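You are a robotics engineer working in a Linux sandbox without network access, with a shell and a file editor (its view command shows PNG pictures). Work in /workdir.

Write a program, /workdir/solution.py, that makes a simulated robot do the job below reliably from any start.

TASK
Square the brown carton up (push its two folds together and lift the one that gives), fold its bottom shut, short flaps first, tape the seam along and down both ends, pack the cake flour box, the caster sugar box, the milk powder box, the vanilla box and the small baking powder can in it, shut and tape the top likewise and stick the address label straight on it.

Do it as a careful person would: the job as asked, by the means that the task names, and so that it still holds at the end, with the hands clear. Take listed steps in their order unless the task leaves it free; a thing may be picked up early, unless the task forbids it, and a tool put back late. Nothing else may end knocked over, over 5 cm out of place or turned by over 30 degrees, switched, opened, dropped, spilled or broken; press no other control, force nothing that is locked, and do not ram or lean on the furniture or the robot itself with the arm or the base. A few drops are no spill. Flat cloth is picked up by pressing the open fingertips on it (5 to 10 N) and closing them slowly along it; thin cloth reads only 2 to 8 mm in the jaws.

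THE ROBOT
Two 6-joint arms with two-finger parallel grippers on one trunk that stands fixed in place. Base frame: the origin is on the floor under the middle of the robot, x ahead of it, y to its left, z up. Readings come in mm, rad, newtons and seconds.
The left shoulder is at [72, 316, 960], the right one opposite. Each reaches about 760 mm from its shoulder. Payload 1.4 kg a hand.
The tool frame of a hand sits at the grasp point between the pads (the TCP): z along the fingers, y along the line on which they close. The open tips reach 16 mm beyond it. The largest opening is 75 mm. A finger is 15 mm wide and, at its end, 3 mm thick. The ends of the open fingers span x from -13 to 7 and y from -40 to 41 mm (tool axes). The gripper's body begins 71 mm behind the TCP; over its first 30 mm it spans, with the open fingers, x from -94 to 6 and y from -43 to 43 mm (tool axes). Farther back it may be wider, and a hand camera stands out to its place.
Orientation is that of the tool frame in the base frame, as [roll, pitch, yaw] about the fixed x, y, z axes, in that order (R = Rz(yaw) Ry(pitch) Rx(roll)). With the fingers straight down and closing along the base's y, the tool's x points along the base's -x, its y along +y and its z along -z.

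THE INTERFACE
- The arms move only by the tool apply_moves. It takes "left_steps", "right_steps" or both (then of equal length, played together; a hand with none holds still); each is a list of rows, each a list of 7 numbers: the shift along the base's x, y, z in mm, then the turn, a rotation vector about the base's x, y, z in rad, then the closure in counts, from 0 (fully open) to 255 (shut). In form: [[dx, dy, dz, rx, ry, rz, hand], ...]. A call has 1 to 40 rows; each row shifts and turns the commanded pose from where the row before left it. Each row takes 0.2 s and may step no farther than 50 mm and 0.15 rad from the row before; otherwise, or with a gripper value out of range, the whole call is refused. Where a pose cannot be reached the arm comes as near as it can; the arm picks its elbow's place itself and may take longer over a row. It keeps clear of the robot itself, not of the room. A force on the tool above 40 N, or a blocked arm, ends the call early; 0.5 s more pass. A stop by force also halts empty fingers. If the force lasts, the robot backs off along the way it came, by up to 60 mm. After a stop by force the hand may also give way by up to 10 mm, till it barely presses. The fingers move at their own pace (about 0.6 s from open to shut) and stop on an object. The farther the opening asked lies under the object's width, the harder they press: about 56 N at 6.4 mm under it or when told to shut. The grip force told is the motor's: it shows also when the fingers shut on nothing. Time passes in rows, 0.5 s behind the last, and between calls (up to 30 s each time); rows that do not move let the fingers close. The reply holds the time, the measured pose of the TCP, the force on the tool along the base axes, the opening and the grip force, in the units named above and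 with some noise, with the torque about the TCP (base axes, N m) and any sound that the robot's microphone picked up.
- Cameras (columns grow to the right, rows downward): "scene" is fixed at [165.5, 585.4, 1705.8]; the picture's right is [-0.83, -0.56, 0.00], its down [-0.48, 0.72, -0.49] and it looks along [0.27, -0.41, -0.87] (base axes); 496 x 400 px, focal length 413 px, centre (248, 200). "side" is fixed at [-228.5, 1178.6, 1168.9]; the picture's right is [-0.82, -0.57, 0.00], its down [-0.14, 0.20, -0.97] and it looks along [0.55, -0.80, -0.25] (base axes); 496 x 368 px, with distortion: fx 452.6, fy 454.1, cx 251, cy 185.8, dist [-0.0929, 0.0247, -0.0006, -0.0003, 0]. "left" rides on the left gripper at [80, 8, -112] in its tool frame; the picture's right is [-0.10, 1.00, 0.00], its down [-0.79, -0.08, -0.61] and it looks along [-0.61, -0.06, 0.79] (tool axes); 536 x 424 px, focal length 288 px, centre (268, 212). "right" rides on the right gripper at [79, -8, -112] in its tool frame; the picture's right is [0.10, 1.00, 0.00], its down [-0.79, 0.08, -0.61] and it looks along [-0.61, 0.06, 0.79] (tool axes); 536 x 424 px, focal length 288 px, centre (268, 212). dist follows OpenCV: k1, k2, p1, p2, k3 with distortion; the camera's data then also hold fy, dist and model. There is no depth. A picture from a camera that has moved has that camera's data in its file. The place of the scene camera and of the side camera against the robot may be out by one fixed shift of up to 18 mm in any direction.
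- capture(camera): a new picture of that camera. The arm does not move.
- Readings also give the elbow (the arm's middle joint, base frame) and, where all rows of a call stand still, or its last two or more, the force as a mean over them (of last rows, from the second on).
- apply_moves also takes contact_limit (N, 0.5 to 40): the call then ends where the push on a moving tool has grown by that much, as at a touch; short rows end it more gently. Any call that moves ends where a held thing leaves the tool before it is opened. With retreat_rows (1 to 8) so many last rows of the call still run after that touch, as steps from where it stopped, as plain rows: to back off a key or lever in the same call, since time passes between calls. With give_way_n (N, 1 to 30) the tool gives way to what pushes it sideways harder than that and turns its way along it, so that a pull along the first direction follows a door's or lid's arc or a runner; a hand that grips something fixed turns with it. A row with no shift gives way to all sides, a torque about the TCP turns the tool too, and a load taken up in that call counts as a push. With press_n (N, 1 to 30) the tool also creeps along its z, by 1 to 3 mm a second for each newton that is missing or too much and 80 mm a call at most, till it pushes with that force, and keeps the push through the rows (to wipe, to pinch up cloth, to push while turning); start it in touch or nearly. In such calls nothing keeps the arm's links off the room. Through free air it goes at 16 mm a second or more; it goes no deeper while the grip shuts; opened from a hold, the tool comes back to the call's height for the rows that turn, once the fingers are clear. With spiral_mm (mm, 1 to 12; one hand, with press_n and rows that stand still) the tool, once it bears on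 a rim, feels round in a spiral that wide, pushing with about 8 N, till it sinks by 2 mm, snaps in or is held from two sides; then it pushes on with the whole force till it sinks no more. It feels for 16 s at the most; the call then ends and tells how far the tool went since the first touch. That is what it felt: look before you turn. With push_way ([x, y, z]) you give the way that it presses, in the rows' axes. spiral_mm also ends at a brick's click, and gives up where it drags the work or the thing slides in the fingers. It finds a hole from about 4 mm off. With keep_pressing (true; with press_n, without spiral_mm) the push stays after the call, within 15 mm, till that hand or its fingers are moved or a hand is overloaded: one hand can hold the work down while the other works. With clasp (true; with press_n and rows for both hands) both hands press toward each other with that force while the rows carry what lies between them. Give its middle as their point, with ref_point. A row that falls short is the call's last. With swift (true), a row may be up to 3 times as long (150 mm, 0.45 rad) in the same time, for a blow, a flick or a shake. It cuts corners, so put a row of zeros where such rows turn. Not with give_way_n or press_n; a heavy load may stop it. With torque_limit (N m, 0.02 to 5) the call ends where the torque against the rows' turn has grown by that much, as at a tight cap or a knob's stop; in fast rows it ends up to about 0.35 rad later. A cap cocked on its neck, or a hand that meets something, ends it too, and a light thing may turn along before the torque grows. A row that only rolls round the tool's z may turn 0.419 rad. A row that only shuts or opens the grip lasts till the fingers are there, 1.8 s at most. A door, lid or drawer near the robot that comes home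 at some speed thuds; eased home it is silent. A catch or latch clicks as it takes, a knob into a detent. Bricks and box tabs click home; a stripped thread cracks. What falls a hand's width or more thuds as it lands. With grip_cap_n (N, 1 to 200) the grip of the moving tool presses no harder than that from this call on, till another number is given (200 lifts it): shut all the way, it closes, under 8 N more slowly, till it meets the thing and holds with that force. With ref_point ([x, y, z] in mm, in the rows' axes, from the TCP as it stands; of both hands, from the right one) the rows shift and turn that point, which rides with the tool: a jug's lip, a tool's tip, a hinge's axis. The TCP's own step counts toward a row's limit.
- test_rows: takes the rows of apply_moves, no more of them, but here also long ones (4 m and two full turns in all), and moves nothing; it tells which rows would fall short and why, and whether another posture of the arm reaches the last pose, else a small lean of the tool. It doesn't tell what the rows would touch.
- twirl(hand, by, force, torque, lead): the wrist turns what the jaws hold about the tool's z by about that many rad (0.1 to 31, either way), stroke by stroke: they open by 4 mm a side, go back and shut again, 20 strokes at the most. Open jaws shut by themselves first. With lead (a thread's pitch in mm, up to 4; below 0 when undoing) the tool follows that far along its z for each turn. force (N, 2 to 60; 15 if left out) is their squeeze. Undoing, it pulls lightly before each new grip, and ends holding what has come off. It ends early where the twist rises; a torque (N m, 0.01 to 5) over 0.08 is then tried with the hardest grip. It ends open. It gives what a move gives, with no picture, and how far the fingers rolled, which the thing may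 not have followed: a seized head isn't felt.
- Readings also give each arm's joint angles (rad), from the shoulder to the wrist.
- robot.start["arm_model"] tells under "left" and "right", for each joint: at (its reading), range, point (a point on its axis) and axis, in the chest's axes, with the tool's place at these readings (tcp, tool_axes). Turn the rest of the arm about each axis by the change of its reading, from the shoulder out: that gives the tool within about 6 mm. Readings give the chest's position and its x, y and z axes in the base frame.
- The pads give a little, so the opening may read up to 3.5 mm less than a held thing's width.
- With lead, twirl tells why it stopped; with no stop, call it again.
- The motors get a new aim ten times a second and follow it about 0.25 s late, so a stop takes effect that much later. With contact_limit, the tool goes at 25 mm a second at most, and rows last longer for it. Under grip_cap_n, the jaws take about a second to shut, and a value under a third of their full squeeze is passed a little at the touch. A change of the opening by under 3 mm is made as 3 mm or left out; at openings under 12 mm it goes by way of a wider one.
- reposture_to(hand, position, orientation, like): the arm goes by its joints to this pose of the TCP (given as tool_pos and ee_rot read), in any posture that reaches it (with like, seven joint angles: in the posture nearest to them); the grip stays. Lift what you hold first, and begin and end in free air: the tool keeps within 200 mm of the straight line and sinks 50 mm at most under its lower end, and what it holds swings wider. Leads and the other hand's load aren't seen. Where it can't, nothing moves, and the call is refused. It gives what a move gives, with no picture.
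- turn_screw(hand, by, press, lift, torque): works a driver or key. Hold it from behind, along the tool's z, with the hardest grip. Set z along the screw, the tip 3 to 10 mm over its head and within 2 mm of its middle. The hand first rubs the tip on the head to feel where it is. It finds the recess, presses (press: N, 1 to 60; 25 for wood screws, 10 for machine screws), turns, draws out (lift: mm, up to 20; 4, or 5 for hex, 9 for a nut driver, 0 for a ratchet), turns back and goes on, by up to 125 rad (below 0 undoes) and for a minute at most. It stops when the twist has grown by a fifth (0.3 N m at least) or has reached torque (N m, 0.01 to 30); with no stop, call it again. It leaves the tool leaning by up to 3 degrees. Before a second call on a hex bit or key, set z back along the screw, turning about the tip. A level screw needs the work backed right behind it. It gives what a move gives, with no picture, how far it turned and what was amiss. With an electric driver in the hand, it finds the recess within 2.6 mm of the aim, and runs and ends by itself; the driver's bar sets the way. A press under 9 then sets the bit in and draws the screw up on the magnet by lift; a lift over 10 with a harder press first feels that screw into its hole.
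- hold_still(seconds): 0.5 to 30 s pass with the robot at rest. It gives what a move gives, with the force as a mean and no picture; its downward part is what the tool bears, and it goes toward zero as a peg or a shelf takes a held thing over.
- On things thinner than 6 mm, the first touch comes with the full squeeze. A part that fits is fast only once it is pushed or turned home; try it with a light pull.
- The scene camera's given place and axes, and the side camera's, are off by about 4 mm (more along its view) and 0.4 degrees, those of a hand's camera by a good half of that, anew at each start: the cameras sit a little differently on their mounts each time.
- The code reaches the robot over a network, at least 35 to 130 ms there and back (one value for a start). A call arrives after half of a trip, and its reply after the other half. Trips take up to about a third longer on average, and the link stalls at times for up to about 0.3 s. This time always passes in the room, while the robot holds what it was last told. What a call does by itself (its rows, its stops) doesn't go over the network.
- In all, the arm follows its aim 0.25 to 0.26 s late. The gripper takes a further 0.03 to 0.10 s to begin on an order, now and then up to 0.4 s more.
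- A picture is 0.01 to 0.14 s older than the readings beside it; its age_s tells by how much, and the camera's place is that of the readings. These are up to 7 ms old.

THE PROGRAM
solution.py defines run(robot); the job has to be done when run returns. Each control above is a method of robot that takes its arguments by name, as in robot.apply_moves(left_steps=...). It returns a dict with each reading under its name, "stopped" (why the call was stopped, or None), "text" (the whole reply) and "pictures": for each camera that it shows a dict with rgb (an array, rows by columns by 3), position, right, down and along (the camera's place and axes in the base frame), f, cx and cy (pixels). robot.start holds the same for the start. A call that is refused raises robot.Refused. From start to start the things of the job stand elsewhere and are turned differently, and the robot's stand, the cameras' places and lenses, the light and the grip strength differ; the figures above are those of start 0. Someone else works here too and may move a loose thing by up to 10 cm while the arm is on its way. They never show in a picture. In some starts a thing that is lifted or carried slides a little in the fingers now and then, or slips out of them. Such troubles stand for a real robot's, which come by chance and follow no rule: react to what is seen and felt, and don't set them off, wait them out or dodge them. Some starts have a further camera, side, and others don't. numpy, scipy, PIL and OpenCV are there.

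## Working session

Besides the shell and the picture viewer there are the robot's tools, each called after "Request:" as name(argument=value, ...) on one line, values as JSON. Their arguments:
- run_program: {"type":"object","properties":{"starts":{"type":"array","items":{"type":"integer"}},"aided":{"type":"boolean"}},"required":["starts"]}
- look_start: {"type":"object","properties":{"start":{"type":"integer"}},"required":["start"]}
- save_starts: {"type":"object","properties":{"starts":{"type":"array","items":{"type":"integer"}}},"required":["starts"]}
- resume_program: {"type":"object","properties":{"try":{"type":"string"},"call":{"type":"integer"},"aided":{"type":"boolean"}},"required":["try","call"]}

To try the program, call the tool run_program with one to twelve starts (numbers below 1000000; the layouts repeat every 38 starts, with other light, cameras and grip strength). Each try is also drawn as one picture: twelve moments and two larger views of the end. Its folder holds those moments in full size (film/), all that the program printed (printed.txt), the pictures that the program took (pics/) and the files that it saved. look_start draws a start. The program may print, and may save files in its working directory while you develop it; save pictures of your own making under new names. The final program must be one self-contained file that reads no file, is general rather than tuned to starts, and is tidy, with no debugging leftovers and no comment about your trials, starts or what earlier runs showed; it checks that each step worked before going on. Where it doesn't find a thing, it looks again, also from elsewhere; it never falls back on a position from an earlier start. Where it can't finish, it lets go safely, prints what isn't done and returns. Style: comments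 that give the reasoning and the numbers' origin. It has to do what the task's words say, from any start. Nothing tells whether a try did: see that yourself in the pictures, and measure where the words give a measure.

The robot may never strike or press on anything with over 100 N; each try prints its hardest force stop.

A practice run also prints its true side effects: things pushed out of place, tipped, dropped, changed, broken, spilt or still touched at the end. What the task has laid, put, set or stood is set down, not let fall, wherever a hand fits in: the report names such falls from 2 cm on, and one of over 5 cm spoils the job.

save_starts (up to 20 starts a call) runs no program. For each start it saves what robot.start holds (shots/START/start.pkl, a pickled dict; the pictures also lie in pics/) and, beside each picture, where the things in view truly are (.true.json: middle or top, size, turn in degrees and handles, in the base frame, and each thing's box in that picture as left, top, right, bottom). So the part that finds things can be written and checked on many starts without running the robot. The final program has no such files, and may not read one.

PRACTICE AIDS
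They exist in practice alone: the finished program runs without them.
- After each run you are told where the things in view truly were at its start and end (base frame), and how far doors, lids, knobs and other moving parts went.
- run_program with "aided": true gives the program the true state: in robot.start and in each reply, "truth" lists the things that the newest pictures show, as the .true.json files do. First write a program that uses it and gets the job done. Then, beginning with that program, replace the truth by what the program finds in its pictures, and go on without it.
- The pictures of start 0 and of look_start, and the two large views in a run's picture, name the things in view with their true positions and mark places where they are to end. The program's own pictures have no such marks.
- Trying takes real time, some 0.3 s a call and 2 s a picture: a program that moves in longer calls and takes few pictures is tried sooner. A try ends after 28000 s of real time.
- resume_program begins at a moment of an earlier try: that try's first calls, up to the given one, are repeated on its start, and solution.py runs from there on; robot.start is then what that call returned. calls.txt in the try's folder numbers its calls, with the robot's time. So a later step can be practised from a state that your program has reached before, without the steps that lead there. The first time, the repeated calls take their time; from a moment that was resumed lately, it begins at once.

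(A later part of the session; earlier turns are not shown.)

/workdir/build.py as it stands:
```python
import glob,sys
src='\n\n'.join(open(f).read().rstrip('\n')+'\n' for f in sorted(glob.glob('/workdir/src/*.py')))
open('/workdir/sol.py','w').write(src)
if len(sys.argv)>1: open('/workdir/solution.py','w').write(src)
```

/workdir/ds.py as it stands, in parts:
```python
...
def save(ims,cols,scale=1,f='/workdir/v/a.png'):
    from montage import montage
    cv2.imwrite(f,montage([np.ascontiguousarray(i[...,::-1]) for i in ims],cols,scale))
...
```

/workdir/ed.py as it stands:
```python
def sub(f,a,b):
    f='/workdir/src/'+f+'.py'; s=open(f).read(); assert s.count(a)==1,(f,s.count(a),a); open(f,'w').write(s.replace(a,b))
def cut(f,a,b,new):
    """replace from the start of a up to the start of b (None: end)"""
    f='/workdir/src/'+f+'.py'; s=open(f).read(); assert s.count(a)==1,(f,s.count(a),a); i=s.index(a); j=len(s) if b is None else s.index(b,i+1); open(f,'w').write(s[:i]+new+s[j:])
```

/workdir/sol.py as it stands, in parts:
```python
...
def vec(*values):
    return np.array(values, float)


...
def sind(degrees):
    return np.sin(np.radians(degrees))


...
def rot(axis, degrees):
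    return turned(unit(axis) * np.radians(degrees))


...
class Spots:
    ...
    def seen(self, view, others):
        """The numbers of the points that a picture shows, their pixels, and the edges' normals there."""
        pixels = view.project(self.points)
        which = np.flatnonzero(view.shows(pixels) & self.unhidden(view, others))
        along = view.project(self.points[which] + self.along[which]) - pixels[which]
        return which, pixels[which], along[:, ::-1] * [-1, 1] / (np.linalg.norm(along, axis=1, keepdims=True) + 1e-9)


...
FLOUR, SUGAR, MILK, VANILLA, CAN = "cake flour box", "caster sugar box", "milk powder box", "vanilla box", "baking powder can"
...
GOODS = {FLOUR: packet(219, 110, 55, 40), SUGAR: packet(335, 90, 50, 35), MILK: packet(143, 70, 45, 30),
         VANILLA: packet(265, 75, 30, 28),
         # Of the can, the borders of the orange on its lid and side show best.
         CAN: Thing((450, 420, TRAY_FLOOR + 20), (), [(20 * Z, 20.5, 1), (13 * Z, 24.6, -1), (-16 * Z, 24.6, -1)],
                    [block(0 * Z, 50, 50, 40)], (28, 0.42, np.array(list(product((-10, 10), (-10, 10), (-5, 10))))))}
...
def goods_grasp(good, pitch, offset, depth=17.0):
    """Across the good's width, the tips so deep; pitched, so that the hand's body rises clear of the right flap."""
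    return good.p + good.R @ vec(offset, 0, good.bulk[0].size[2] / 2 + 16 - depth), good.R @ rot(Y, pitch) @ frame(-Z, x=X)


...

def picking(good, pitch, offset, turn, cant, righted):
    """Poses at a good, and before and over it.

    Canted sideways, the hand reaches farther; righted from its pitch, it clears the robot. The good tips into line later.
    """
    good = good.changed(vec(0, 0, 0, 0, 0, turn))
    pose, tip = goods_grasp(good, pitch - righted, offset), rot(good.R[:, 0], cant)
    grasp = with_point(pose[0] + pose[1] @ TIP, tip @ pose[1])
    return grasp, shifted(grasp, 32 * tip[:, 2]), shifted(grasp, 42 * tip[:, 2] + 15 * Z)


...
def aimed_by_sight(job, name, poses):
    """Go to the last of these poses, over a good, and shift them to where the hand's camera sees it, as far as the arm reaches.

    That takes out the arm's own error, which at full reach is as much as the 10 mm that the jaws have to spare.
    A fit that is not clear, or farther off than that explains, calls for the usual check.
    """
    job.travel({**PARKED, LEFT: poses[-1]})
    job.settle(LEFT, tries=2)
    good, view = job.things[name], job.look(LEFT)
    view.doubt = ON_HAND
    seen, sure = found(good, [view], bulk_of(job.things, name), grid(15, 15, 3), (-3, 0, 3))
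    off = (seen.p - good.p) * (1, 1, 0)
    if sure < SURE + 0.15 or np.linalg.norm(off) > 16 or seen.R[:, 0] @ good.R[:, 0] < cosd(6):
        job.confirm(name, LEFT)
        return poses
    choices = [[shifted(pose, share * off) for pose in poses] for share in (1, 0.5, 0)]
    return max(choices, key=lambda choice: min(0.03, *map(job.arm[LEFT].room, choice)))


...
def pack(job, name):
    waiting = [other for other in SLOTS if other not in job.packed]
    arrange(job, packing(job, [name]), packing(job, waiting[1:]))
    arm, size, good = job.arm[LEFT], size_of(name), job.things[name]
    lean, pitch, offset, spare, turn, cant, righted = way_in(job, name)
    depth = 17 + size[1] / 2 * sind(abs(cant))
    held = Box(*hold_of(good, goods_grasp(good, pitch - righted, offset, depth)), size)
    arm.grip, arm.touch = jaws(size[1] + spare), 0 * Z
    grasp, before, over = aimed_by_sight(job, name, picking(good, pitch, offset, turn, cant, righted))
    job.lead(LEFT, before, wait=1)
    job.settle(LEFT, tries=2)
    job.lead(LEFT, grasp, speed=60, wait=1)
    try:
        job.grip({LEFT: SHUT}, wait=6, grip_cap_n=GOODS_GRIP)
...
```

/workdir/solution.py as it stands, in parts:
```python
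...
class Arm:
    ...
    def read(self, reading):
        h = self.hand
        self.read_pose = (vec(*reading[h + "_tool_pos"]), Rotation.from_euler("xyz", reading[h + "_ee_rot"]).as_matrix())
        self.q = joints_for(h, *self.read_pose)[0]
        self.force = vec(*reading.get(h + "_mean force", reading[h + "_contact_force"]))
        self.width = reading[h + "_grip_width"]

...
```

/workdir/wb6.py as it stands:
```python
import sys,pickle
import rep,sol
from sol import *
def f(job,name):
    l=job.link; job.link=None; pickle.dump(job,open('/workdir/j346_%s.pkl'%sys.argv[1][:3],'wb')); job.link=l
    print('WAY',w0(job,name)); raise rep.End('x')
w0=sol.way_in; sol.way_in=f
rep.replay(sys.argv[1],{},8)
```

View /workdir/v/a.png

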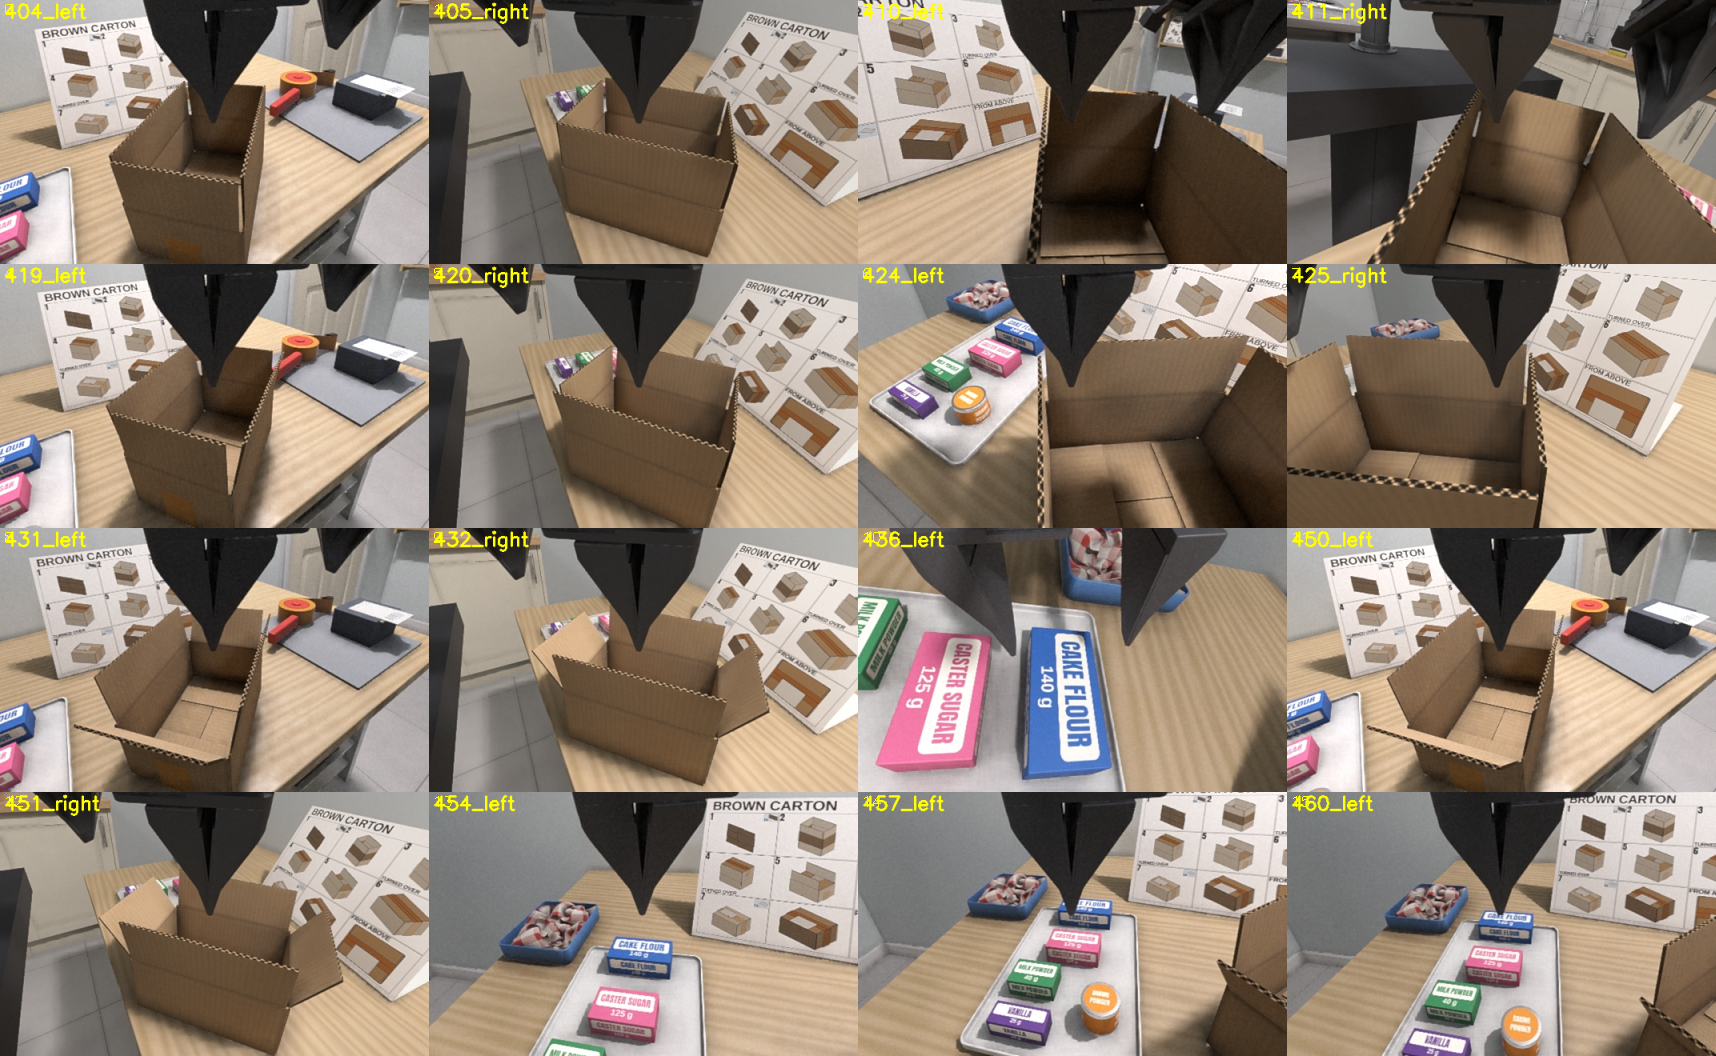

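```bash
cd /workdir && cat > e4.py <<'E'
from ed import *
sub('l_pack','''def picking(good, pitch, offset, turn, cant, righted):''','''def picking_depth(size, cant):
    """Canted by 20 degrees, one tip is up to 10 mm higher on the good and would slip over it: so go down past its middle."""
    return 17 + max(0.56 * size[2] - 17, 0) * min(abs(cant) / 14, 1)


def picking(good, pitch, offset, turn, cant, righted):''')
sub('l_pack','''    pose, tip = goods_grasp(good, pitch - righted, offset), rot(good.R[:, 0], cant)''',
'''    pose, tip = goods_grasp(good, pitch - righted, offset, picking_depth(good.bulk[0].size, cant)), rot(good.R[:, 0], cant)''')
sub('l_pack','''    depth = 17 + size[1] / 2 * sind(abs(cant))''','''    # As it tips into line, the good turns about a point between its middle and the lower fingertip.
    depth = picking_depth(size, cant) + size[1] / 4 * sind(abs(cant))''')
sub('l_pack','''    off = (seen.p - good.p) * (1, 1, 0)''','''    off = (seen.p - good.p) * (1, 1, 0.6)    # one picture tells the distance less well''')
E
PYTHONPATH=/workdir python3 e4.py && python3 build.py x && python3 lint.py; for i in $(seq 40); do grep -q "^END" runs/rep_start346/log.txt && break; sleep 1; done; grep -E "^WAY|^END|^==" runs/rep_start346/log.txt; python3 - <<'E'
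from sol import *
for c in (0,7,14,20):
    g,_,_=picking(GOODS[FLOUR],0,-11,0,c,0); tip=g[0]+g[1]@vec(0,0,16)
    print(c,[round(784-(tip+y*g[1][:,1])[2],1) for y in (-40,-28,0,28,40)])
E
```

```text
unused []
unused members set()
unused in refined {'others', 'views'}
3210 lines; over 130: 0
== finding the things 40
== readying the tape gun 58
== squaring the carton up 102
0 [np.float64(17.0), np.float64(17.0), np.float64(17.0), np.float64(17.0), np.float64(17.0)]
7 [np.float64(14.8), np.float64(16.3), np.float64(19.7), np.float64(23.1), np.float64(24.6)]
14 [np.float64(12.7), np.float64(15.6), np.float64(22.4), np.float64(29.2), np.float64(32.1)]
20 [np.float64(8.7), np.float64(12.8), np.float64(22.4), np.float64(32.0), np.float64(36.1)]
```

```bash
cd /workdir && cmp solution.py old/solution_130clean.py; diff solution.py old/solution_130clean.py; grep WAY runs/rep_start346/log.txt | tail; pgrep -af wb6; python3 -c "import ast;ast.parse(open('solution.py').read())"
```

```text
solution.py old/solution_130clean.py differ: byte 144258, line 2787
2787,2791d2786
< def picking_depth(size, cant):
<     """Canted by 20 degrees, one tip is up to 10 mm higher on the good and would slip over it: so go down past its middle."""
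<     return 17 + max(0.56 * size[2] - 17, 0) * min(abs(cant) / 14, 1)
< 
< 
2798c2793
<     pose, tip = goods_grasp(good, pitch - righted, offset, picking_depth(good.bulk[0].size, cant)), rot(good.R[:, 0], cant)
---
>     pose, tip = goods_grasp(good, pitch - righted, offset), rot(good.R[:, 0], cant)
2855c2850
<     off = (seen.p - good.p) * (1, 1, 0.6)    # one picture tells the distance less well
---
>     off = (seen.p - good.p) * (1, 1, 0)
2917,2918c2912
<     # As it tips into line, the good turns about a point between its middle and the lower fingertip.
<     depth = picking_depth(size, cant) + size[1] / 4 * sind(abs(cant))
---
>     depth = 17 + size[1] / 2 * sind(abs(cant))
```

Request:
run_program(starts=[346,338])

```text
start 346: the program ran to its end; ended at 1807 s after 879 calls; force stops 0; side effects: none; picture: runs/132_start346/film.png
truly, at the start (base frame, mm): brown carton middle [515.0, 36.0, 742.0], turned -120.0 degrees; cake flour box middle [606.0, 319.0, 764.0], turned -90.0 degrees; brown carton inside top [477.0, 58.0, 818.0], turned -120.0 degrees; caster sugar box middle [521.0, 318.0, 761.0], turned -90.0 degrees; milk powder box middle [444.0, 363.0, 759.0], turned -90.0 degrees; vanilla box middle [376.0, 357.0, 758.0], turned -90.0 degrees; small baking powder can middle [412.0, 260.0, 764.0], turned -90.0 degrees; address label middle [410.0, -506.0, 823.0], turned -90.0 degrees; brown carton back bottom flap middle [363.0, -49.0, 751.0], turned to 0.0 degrees (shut 90.0, open 0.0); brown carton right bottom flap middle [349.0, -81.0, 744.0], turned to -0.0 degrees (shut 90.0, open 0.0); brown carton back wall middle [440.0, -94.0, 751.0], turned to 178.0 degrees (shut 90.0, open 0.0); brown carton right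 wall middle [422.0, -124.0, 744.0], turned to 2.0 degrees (shut 90.0, open 0.0); brown carton front bottom flap middle [439.0, 81.0, 742.0], turned to 0.0 degrees (shut 90.0, open 0.0); brown carton right top flap middle [496.0, -167.0, 744.0], turned to -0.0 degrees (shut 90.0, open 0.0); brown carton left bottom flap middle [460.0, 109.0, 748.0], turned to 0.0 degrees (shut 90.0, open 0.0); brown carton back top flap middle [517.0, -138.0, 751.0], turned to 0.0 degrees (shut 90.0, open 0.0)
truly, at the end (base frame, mm): brown carton middle [535.0, -34.0, 792.0], turned -100.0 degrees; cake flour box middle [417.0, -59.0, 768.0], turned 80.0 degrees; brown carton inside top [460.0, -21.0, 748.0], turned -100.0 degrees; caster sugar box middle [484.0, -71.0, 765.0], turned 78.0 degrees; milk powder box middle [495.0, 17.0, 762.0], turned 78.0 degrees; vanilla box middle [432.0, 42.0, 761.0], turned 79.0 degrees; small baking powder can middle [426.0, -24.0, 805.0], turned 105.0 degrees; address label middle [495.0, -28.0, 845.0], turned -10.0 degrees; label feeder middle [436.0, -506.0, 785.0], turned -90.0 degrees; tape board middle [495.0, -434.0, 744.0], turned -90.0 degrees; red tape gun middle [502.0, -354.0, 777.0], turned -1.0 degrees; white goods tray middle [497.0, 318.0, 746.0], turned -90.0 degrees; brown carton right wall middle [440.0, -132.0, 792.0], turned to 89.3 degrees (shut 90.0, open 0.0); brown carton right top flap middle [447.0, -94.0, 839.0], turned to 89.9 degrees (shut 90.0, open 0.0); checked tea towel middle [707.0, 525.0, 762.0], its own corners [[624.0, 596.0, 745.0], [624.0, 464.0, 745.0], [779.0, 456.0, 780.0], [749.0, 596.0, 746.0]], 21% lying open; small blue tray middle [705.0, 525.0, 760.0], turned -90.0 degrees
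truly, parts that move: brown carton back bottom flap turns from 90 (shut) to 0 (open) degrees: 0 at the start, -2.3 to 90.3 on the way, 90 at the end; brown carton right bottom flap turns from 90 (shut) to 0 (open) degrees: -0 at the start, -0 to 145.6 on the way, 89.7 at the end; brown carton back wall turns from 90 (shut) to 0 (open) degrees: 178 at the start, 45 to 178 on the way, 90.7 at the end; brown carton right wall turns from 90 (shut) to 0 (open) degrees: 2 at the start, 2 to 135 on the way, 89.3 at the end; brown carton front bottom flap turns from 90 (shut) to 0 (open) degrees: 0 at the start, -0.5 to 90.3 on the way, 90 at the end; brown carton right top flap turns from 90 (shut) to 0 (open) degrees: -0 at the start, -66.1 to 124.1 on the way, 89.9 at the end; brown carton left bottom flap turns from 90 (shut) to 0 (open) degrees: 0 at the start, 0 to 140.6 on the way, 89.7 at the end; brown carton back top flap turns from 90 (shut) to 0 (open) degrees: 0 at the start, -19.3 to 90.3 on the way, 90.3 at the end
While trying to pack the milk powder box: the milk powder box is not where it was.
While trying to pack the vanilla box: the fingers missed it: they are 17 mm apart.
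While trying to pack the vanilla box: the vanilla box is not where it was.
While trying to pack the vanilla box: the fingers missed it: they are 0 mm apart.

start 338: the program ran to its end; ended at 1770 s after 861 calls; force stops 0; side effects: none; picture: runs/132_start338/film.png
truly, at the start (base frame, mm): brown carton middle [547.0, 174.0, 742.0], turned -101.0 degrees; cake flour box middle [485.0, 607.0, 764.0], turned -9.0 degrees; brown carton inside top [503.0, 183.0, 818.0], turned -101.0 degrees; caster sugar box middle [472.0, 523.0, 761.0], turned -9.0 degrees; milk powder box middle [416.0, 454.0, 759.0], turned -9.0 degrees; vanilla box middle [410.0, 386.0, 758.0], turned -9.0 degrees; small baking powder can middle [512.0, 406.0, 764.0], turned -9.0 degrees; address label middle [442.0, -359.0, 823.0], turned -88.0 degrees; label feeder middle [468.0, -358.0, 785.0], turned -88.0 degrees; tape board middle [525.0, -284.0, 744.0], turned -88.0 degrees; red tape gun middle [526.0, -209.0, 777.0], turned 2.0 degrees; white goods tray middle [468.0, 499.0, 746.0], turned -9.0 degrees; brown carton right bottom flap middle [427.0, 9.0, 744.0], turned to -0.0 degrees (shut 90.0, open 0.0); brown carton right wall middle [511.0, -8.0, 744.0], turned to 2.0 degrees (shut 90.0, open 0.0)
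truly, at the end (base frame, mm): brown carton middle [550.0, 44.0, 792.0], turned -99.0 degrees; cake flour box middle [435.0, 13.0, 768.0], turned 81.0 degrees; brown carton inside top [474.0, 55.0, 748.0], turned -99.0 degrees; caster sugar box middle [505.0, 2.0, 765.0], turned 80.0 degrees; milk powder box middle [517.0, 89.0, 762.0], turned 85.0 degrees; vanilla box middle [445.0, 117.0, 761.0], turned 79.0 degrees; small baking powder can middle [440.0, 51.0, 805.0], turned 163.0 degrees; address label middle [510.0, 48.0, 845.0], turned -8.0 degrees; label feeder middle [468.0, -358.0, 785.0], turned -88.0 degrees; white goods tray middle [469.0, 500.0, 746.0], turned -9.0 degrees; tape board middle [525.0, -284.0, 744.0], turned -88.0 degrees; brown carton left wall middle [491.0, 165.0, 792.0], turned to 89.2 degrees (shut 90.0, open 0.0); brown carton left top flap middle [486.0, 127.0, 839.0], turned to 90.0 degrees (shut 90.0, open 0.0); red tape gun middle [521.0, -211.0, 777.0], turned 1.0 degrees; brown carton left bottom flap middle [486.0, 127.0, 745.0], turned to 89.7 degrees (shut 90.0, open 0.0); brown carton back top flap middle [436.0, 59.0, 843.0], turned to 90.3 degrees (shut 90.0, open 0.0)
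truly, parts that move: brown carton right bottom flap turns from 90 (shut) to 0 (open) degrees: -0 at the start, -0 to 145.5 on the way, 89.9 at the end; brown carton right wall turns from 90 (shut) to 0 (open) degrees: 2 at the start, 2 to 135 on the way, 89.2 at the end; brown carton left bottom flap turns from 90 (shut) to 0 (open) degrees: 0 at the start, 0 to 143.9 on the way, 89.7 at the end; brown carton front bottom flap turns from 90 (shut) to 0 (open) degrees: 0 at the start, -1.7 to 90.3 on the way, 90 at the end; brown carton left wall turns from 90 (shut) to 0 (open) degrees: 2 at the start, 2 to 135 on the way, 89.2 at the end; brown carton left top flap turns from 90 (shut) to 0 (open) degrees: 0 at the start, -58.5 to 130.3 on the way, 90 at the end; brown carton back bottom flap turns from 90 (shut) to 0 (open) degrees: 0 at the start, -16.8 to 90.3 on the way, 90 at the end; brown carton back wall turns from 90 (shut) to 0 (open) degrees: 178 at the start, 45 to 178 on the way, 90.8 at the end
While trying to pack the cake flour box: the fingers missed it: they are 22 mm apart.
While trying to bend a short flap: the carton is not where it was.
```

```bash
cd /workdir; pkill -f wb6.py; cp solution.py old/solution_132clean.py; grep WAY runs/rep_start346/log.txt | tail -5; grep -H "While trying\|Stopped" runs/12[89]_*/printed.txt runs/130_*/printed.txt runs/131_*/printed.txt | cut -c1-170; ls -d runs/12[89]_* runs/130_* | tr '\n' ' '; python3 - <<'E'
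import glob, numpy as np
from PIL import Image, ImageDraw
rs=sorted(glob.glob('runs/131_*'))+sorted(glob.glob('runs/132_*'))
W,H=496,320
M=Image.new('RGB',(4*W,((len(rs)+3)//4)*H))
for i,r in enumerate(rs):
    f=sorted(glob.glob(r+'/film/*.png'))[-1]
    im=Image.open(f).convert('RGB').crop((72,50,568,370))
    ImageDraw.Draw(im).text((4,4),r,fill=(255,0,0))
    M.paste(im,((i%4)*W,(i//4)*H))
M.save('v/b.png')
E
```

```text
WAY (14, 0, -11, 14, 180, 14, 0)
runs/128_start334/printed.txt:While trying to pack the milk powder box: the milk powder box is not where it was.
runs/128_start334/printed.txt:While trying to fold a long flap: the carton is not where it was.
runs/128_start335/printed.txt:While trying to tape the seam's other half: the tape does not take on the end wall.
runs/128_start335/printed.txt:While trying to pack the cake flour box: stopped in row 4 (left hand): the held thing left the tool; the commanded pose is now the measured 
runs/128_start335/printed.txt:While trying to fold a long flap: the carton is not where it was.
runs/128_start336/printed.txt:While trying to pack the milk powder box: the milk powder box is not where it was.
runs/128_start336/printed.txt:While trying to pack the milk powder box: the milk powder box is not where it was.
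runs/128_start337/printed.txt:While trying to tape the seam: the carton is not where it was.
runs/128_start337/printed.txt:While trying to tape the seam's other half: the carton is not where it was.
runs/128_start337/printed.txt:While trying to pack the baking powder can: the fingers missed it.
runs/128_start338/printed.txt:While trying to pack the cake flour box: the fingers missed it.
runs/128_start338/printed.txt:While trying to pack the vanilla box: the vanilla box is not where it was.
runs/128_start339/printed.txt:While trying to tape the seam's other half: the carton is not where it was.
runs/128_start339/printed.txt:While trying to pack the caster sugar box: stopped in row 7 (left hand): the held thing left the tool; the commanded pose is now the measure
runs/128_start339/printed.txt:While trying to lay the label on: the carton is not where it was.
runs/128_start339/printed.txt:While trying to lay the label on: the address label is not where it was.
runs/128_start340/printed.txt:While trying to fold a long flap: the carton is not where it was.
runs/128_start340/printed.txt:While trying to tape the seam's other half: the carton is not where it was.
runs/128_start341/printed.txt:While trying to fold a long flap: the carton is not where it was.
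runs/128_start342/printed.txt:While trying to pack the caster sugar box: the caster sugar box is not where it was.
runs/128_start342/printed.txt:While trying to pack the baking powder can: the baking powder can is not where it was.
runs/128_start343/printed.txt:While trying to turn the carton round: the carton is not where it was.
runs/128_start343/printed.txt:While trying to turn the carton round: the carton is not where it was.
runs/128_start344/printed.txt:While trying to turn the carton round: the carton is not where it was.
runs/128_start344/printed.txt:While trying to turn the carton round: the carton is not where it was.
runs/129_start345/printed.txt:While trying to fold a long flap: the carton is not where it was.
runs/129_start346/printed.txt:While trying to pack the cake flour box: the fingers missed it.
runs/129_start346/printed.txt:While trying to fold a long flap: the carton is not where it was.
runs/129_start347/printed.txt:While trying to stand the carton up: a move fell short.
runs/129_start347/printed.txt:While trying to fold a long flap: the carton is not where it was.
runs/129_start347/printed.txt:While trying to pack the vanilla box: stopped in row 8 (left hand): the held thing left the tool; the commanded pose is now the measured one
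runs/129_start348/printed.txt:While trying to turn the carton over: the carton did not tip over.
runs/129_start348/printed.txt:While trying to turn the carton over: the carton is not where it was.
runs/129_start348/printed.txt:While trying to pack the vanilla box: the vanilla box is not where it was.
runs/129_start348/printed.txt:While trying to pack the baking powder can: the baking powder can is not where it was.
runs/129_start348/printed.txt:While trying to lay the label on: the address label is not where it was.
runs/129_start349/printed.txt:While trying to fold a long flap: the carton is not where it was.
runs/129_start349/printed.txt:While trying to pack the cake flour box: the cake flour box is not where it was.
runs/129_start350/printed.txt:While trying to fold a long flap: the carton is not where it was.
runs/129_start352/printed.txt:While trying to fold a long flap: the carton is not where it was.
runs/129_start353/printed.txt:While trying to fold a long flap: the carton is not where it was.
runs/129_start353/printed.txt:While trying to fold a long flap: the carton is not where it was.
runs/129_start353/printed.txt:While trying to lay the label on: the right arm cannot reach [479.  42. 937.].
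runs/129_start353/printed.txt:While trying to press the label down: the carton is not where it was.
runs/129_start354/printed.txt:While trying to lay the label on: the address label is not where it was.
runs/129_start355/printed.txt:While trying to square the carton up: the carton is not where it was.
runs/129_start355/printed.txt:While trying to pack the cake flour box: the cake flour box is not where it was.
runs/129_start355/printed.txt:While trying to pack the cake flour box: the fingers missed it.
runs/129_start355/printed.txt:While trying to pack the cake flour box: the cake flour box is not where it was.
runs/129_start355/printed.txt:While trying to pack the cake flour box: a move fell short.
runs/129_start355/printed.txt:While trying to pack the caster sugar box: the caster sugar box is not where it was.
runs/129_start355/printed.txt:While trying to turn the carton round: the carton is not where it was.
runs/129_start356/printed.txt:While trying to square the carton up: the fingers are not on the folds.
runs/129_start356/printed.txt:While trying to stand the carton up: the fingers missed the flap.
runs/129_start356/printed.txt:While trying to tape the seam: the tape does not take on the end wall.
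runs/129_start356/printed.txt:While trying to pack the cake flour box: the cake flour box is not where it was.
runs/129_start356/printed.txt:While trying to fold a long flap: the carton is not where it was.
runs/129_start356/printed.txt:While trying to turn the carton round: the carton is not where it was.
runs/129_start356/printed.txt:While trying to press the label down: the carton is not where it was.
runs/131_start346/printed.txt:While trying to fold a long flap: the carton is not where it was.
runs/131_start346/printed.txt:While trying to pack the cake flour box: the fingers missed it: they are 0 mm apart.
runs/131_start346/printed.txt:While trying to pack the cake flour box: the fingers missed it: they are 0 mm apart.
runs/131_start346/printed.txt:While trying to pack the cake flour box: the left arm cannot reach [671. 343. 776.].
runs/131_start346/printed.txt:While trying to pack the cake flour box: the left arm cannot reach [674. 297. 776.].
runs/131_start346/printed.txt:While trying to pack the cake flour box: the left arm cannot reach [674. 296. 775.].
runs/131_start346/printed.txt:While trying to pack the cake flour box: the left arm cannot reach [674. 298. 775.].
runs/131_start346/printed.txt:Stopped: could not pack the cake flour box. Not done: packing, folding the top shut, taping the top, sticking the label on, putting the tape
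runs/131_start358/printed.txt:While trying to pack the vanilla box: stopped in row 4 (left hand): the held thing left the tool; the commanded pose is now the measured one
runs/131_start358/printed.txt:While trying to pack the vanilla box: stopped in row 4 (left hand): the held thing left the tool; the commanded pose is now the measured one
runs/131_start358/printed.txt:While trying to fold a long flap: the carton is not where it was.
runs/131_start358/printed.txt:While trying to lay the label on: the fingers caught the feeder.
runs/131_start359/printed.txt:While trying to tape the seam's other half: stopped in row 8 (right hand): the held thing left the tool; the commanded pose is now the measu
runs/131_start360/printed.txt:While trying to tape the seam's other half: the tape does not take on the end wall.
runs/131_start362/printed.txt:While trying to tape the seam's other half: the carton is not where it was.
runs/131_start362/printed.txt:While trying to press the label down: the carton is not where it was.
runs/131_start363/printed.txt:While trying to fold a long flap: the carton is not where it was.
runs/131_start364/printed.txt:While trying to fold a long flap: the carton is not where it was.
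runs/131_start364/printed.txt:While trying to turn the carton round: the carton is not where it was.
runs/131_start365/printed.txt:While trying to fold a long flap: the carton is not where it was.
runs/131_start365/printed.txt:While trying to fold a long flap: the carton is not where it was.
runs/128_start322 runs/128_start334 runs/128_start335 runs/128_start336 runs/128_start337 runs/128_start338 runs/128_start339 runs/128_start340 runs/128_start341 runs/128_start342 runs/128_start343 runs/128_start344 runs/129_start345 runs/129_start346 runs/129_start347 runs/129_start348 runs/129_start349 runs/129_start350 runs/129_start351 runs/129_start352 runs/129_start353 runs/129_start354 runs/129_start355 runs/129_start356 grep: runs/130_*/printed.txt: No such file or directory
ls: cannot access 'runs/130_*': No such file or directory
```

View /workdir/v/b.png

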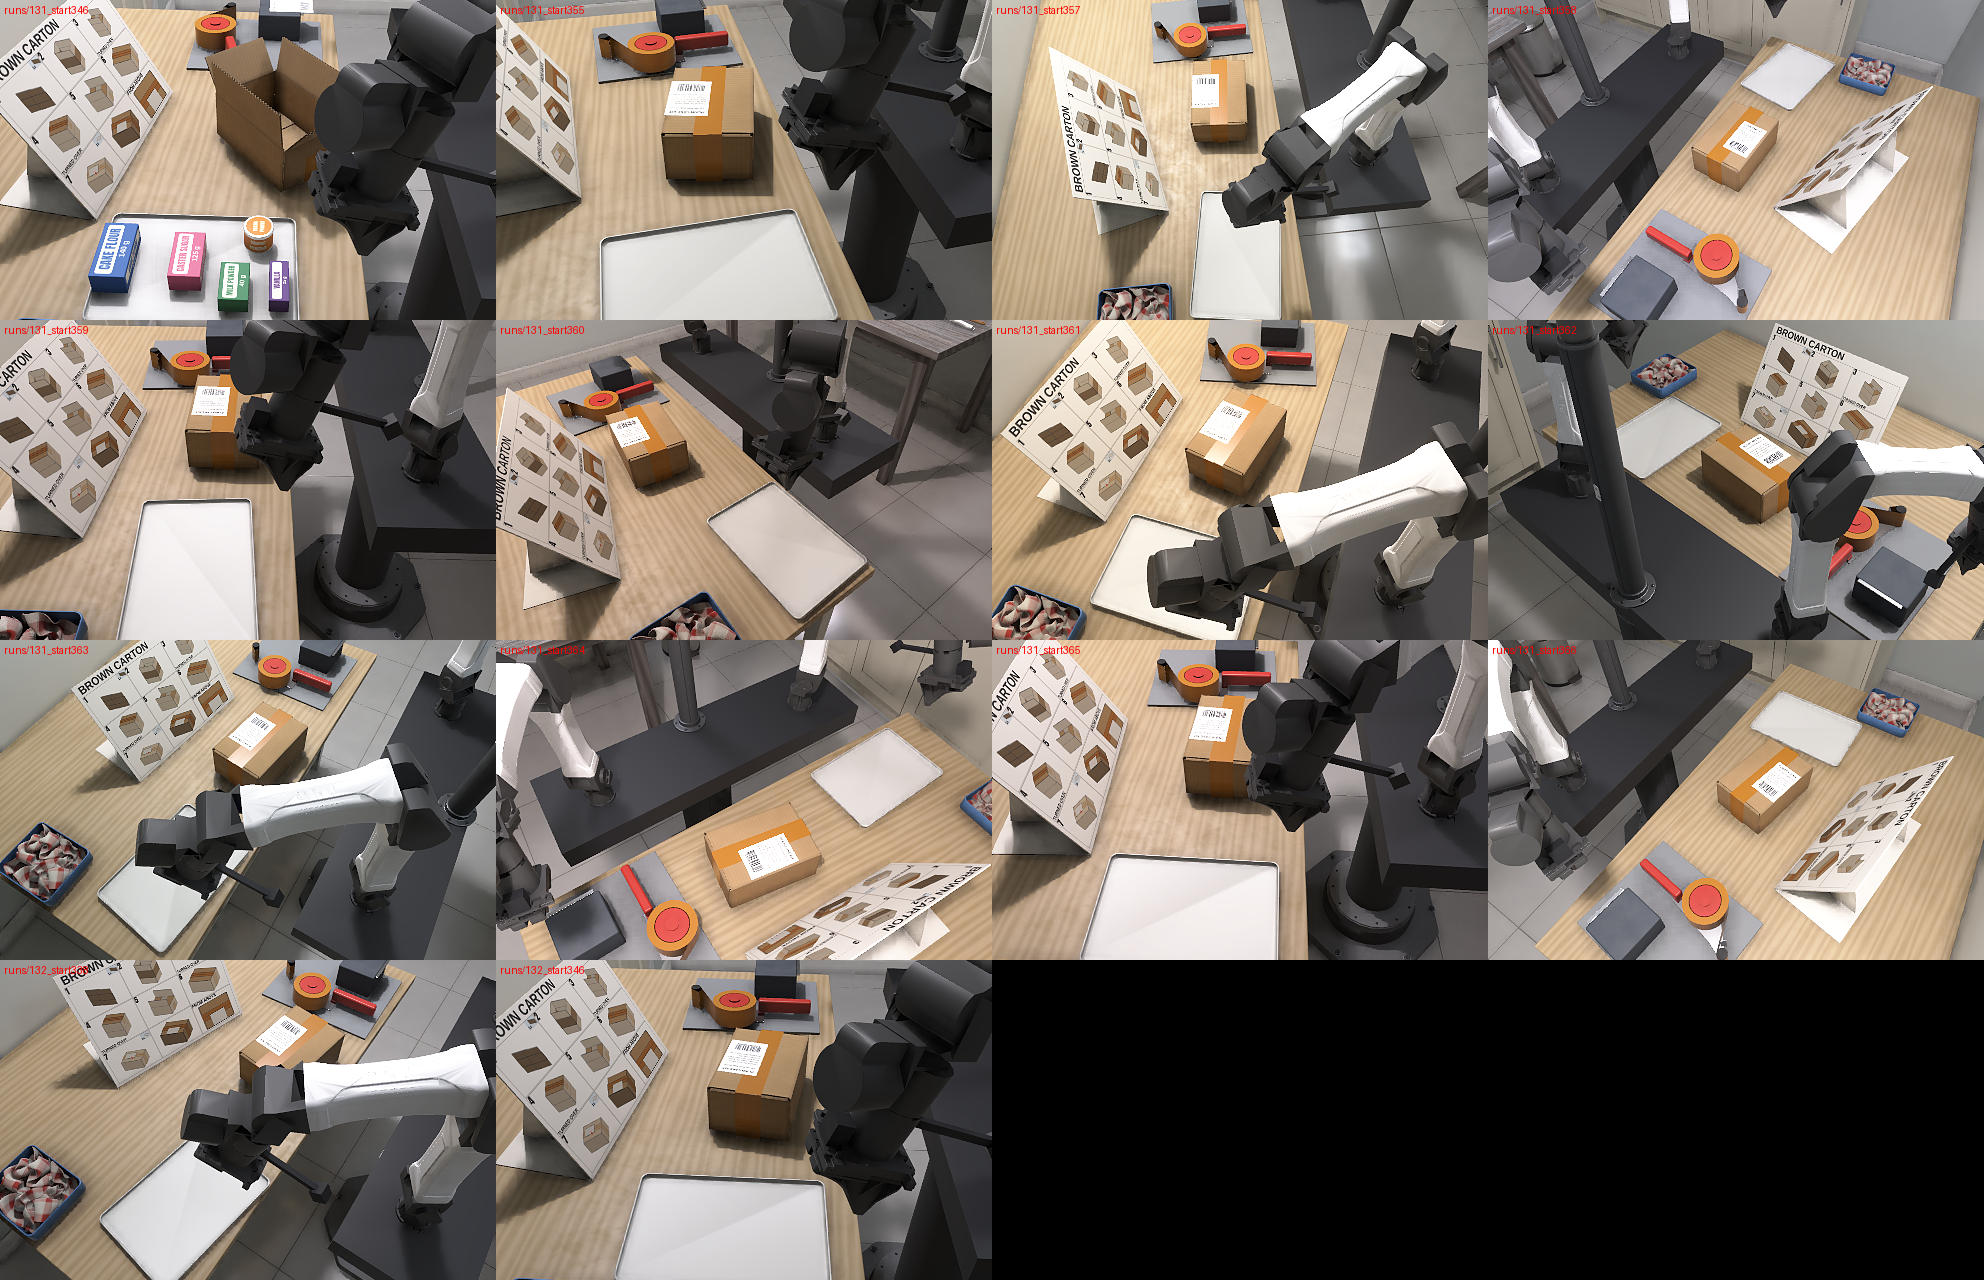

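```bash
cd /workdir && cp old/solution_128clean.py solution.py && ls runs/129_start346 runs/128_start334; for f in runs/128_start334/*.py runs/129_start356/*.py; do [ -f $f ] && cmp $f solution.py && echo same $f; done; ls -l --time-style=full-iso old/solution_128clean.py runs/128_start334/printed.txt runs/129_start356/printed.txt; python3 -c "import solution; print(callable(solution.run))"; wc -l solution.py; grep -n "^import\|^from" solution.py; grep -nE "open\(|imread|imwrite|pickle|np\.(load|save)|truth|DEBUG|TODO|start [0-9]+" solution.py; diff solution.py old/solution_130clean.py | grep -c '^[<>]'
```

```text
runs/128_start334:
calls.txt
film
film.png
pics
printed.txt
solution.py

runs/129_start346:
calls.txt
film
film.png
pics
printed.txt
solution.py
same runs/128_start334/solution.py
same runs/129_start356/solution.py
-rw-r--r-- 1 agent agent 162478 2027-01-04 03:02:56.167334916 +0000 old/solution_128clean.py
-rw-r--r-- 1 agent agent    149 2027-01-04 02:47:31.562899856 +0000 runs/128_start334/printed.txt
-rw-r--r-- 1 agent agent    497 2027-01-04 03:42:02.915019421 +0000 runs/129_start356/printed.txt
True
3185 solution.py
1:import re
2:from contextlib import suppress
3:from copy import copy
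4:from functools import cached_property, partial
5:from itertools import product
7:import cv2
8:import numpy as np
9:from scipy.linalg import block_diag
10:from scipy.sparse.csgraph import dijkstra
11:from scipy.spatial.distance import cdist
12:from scipy.spatial.transform import Rotation
28
```

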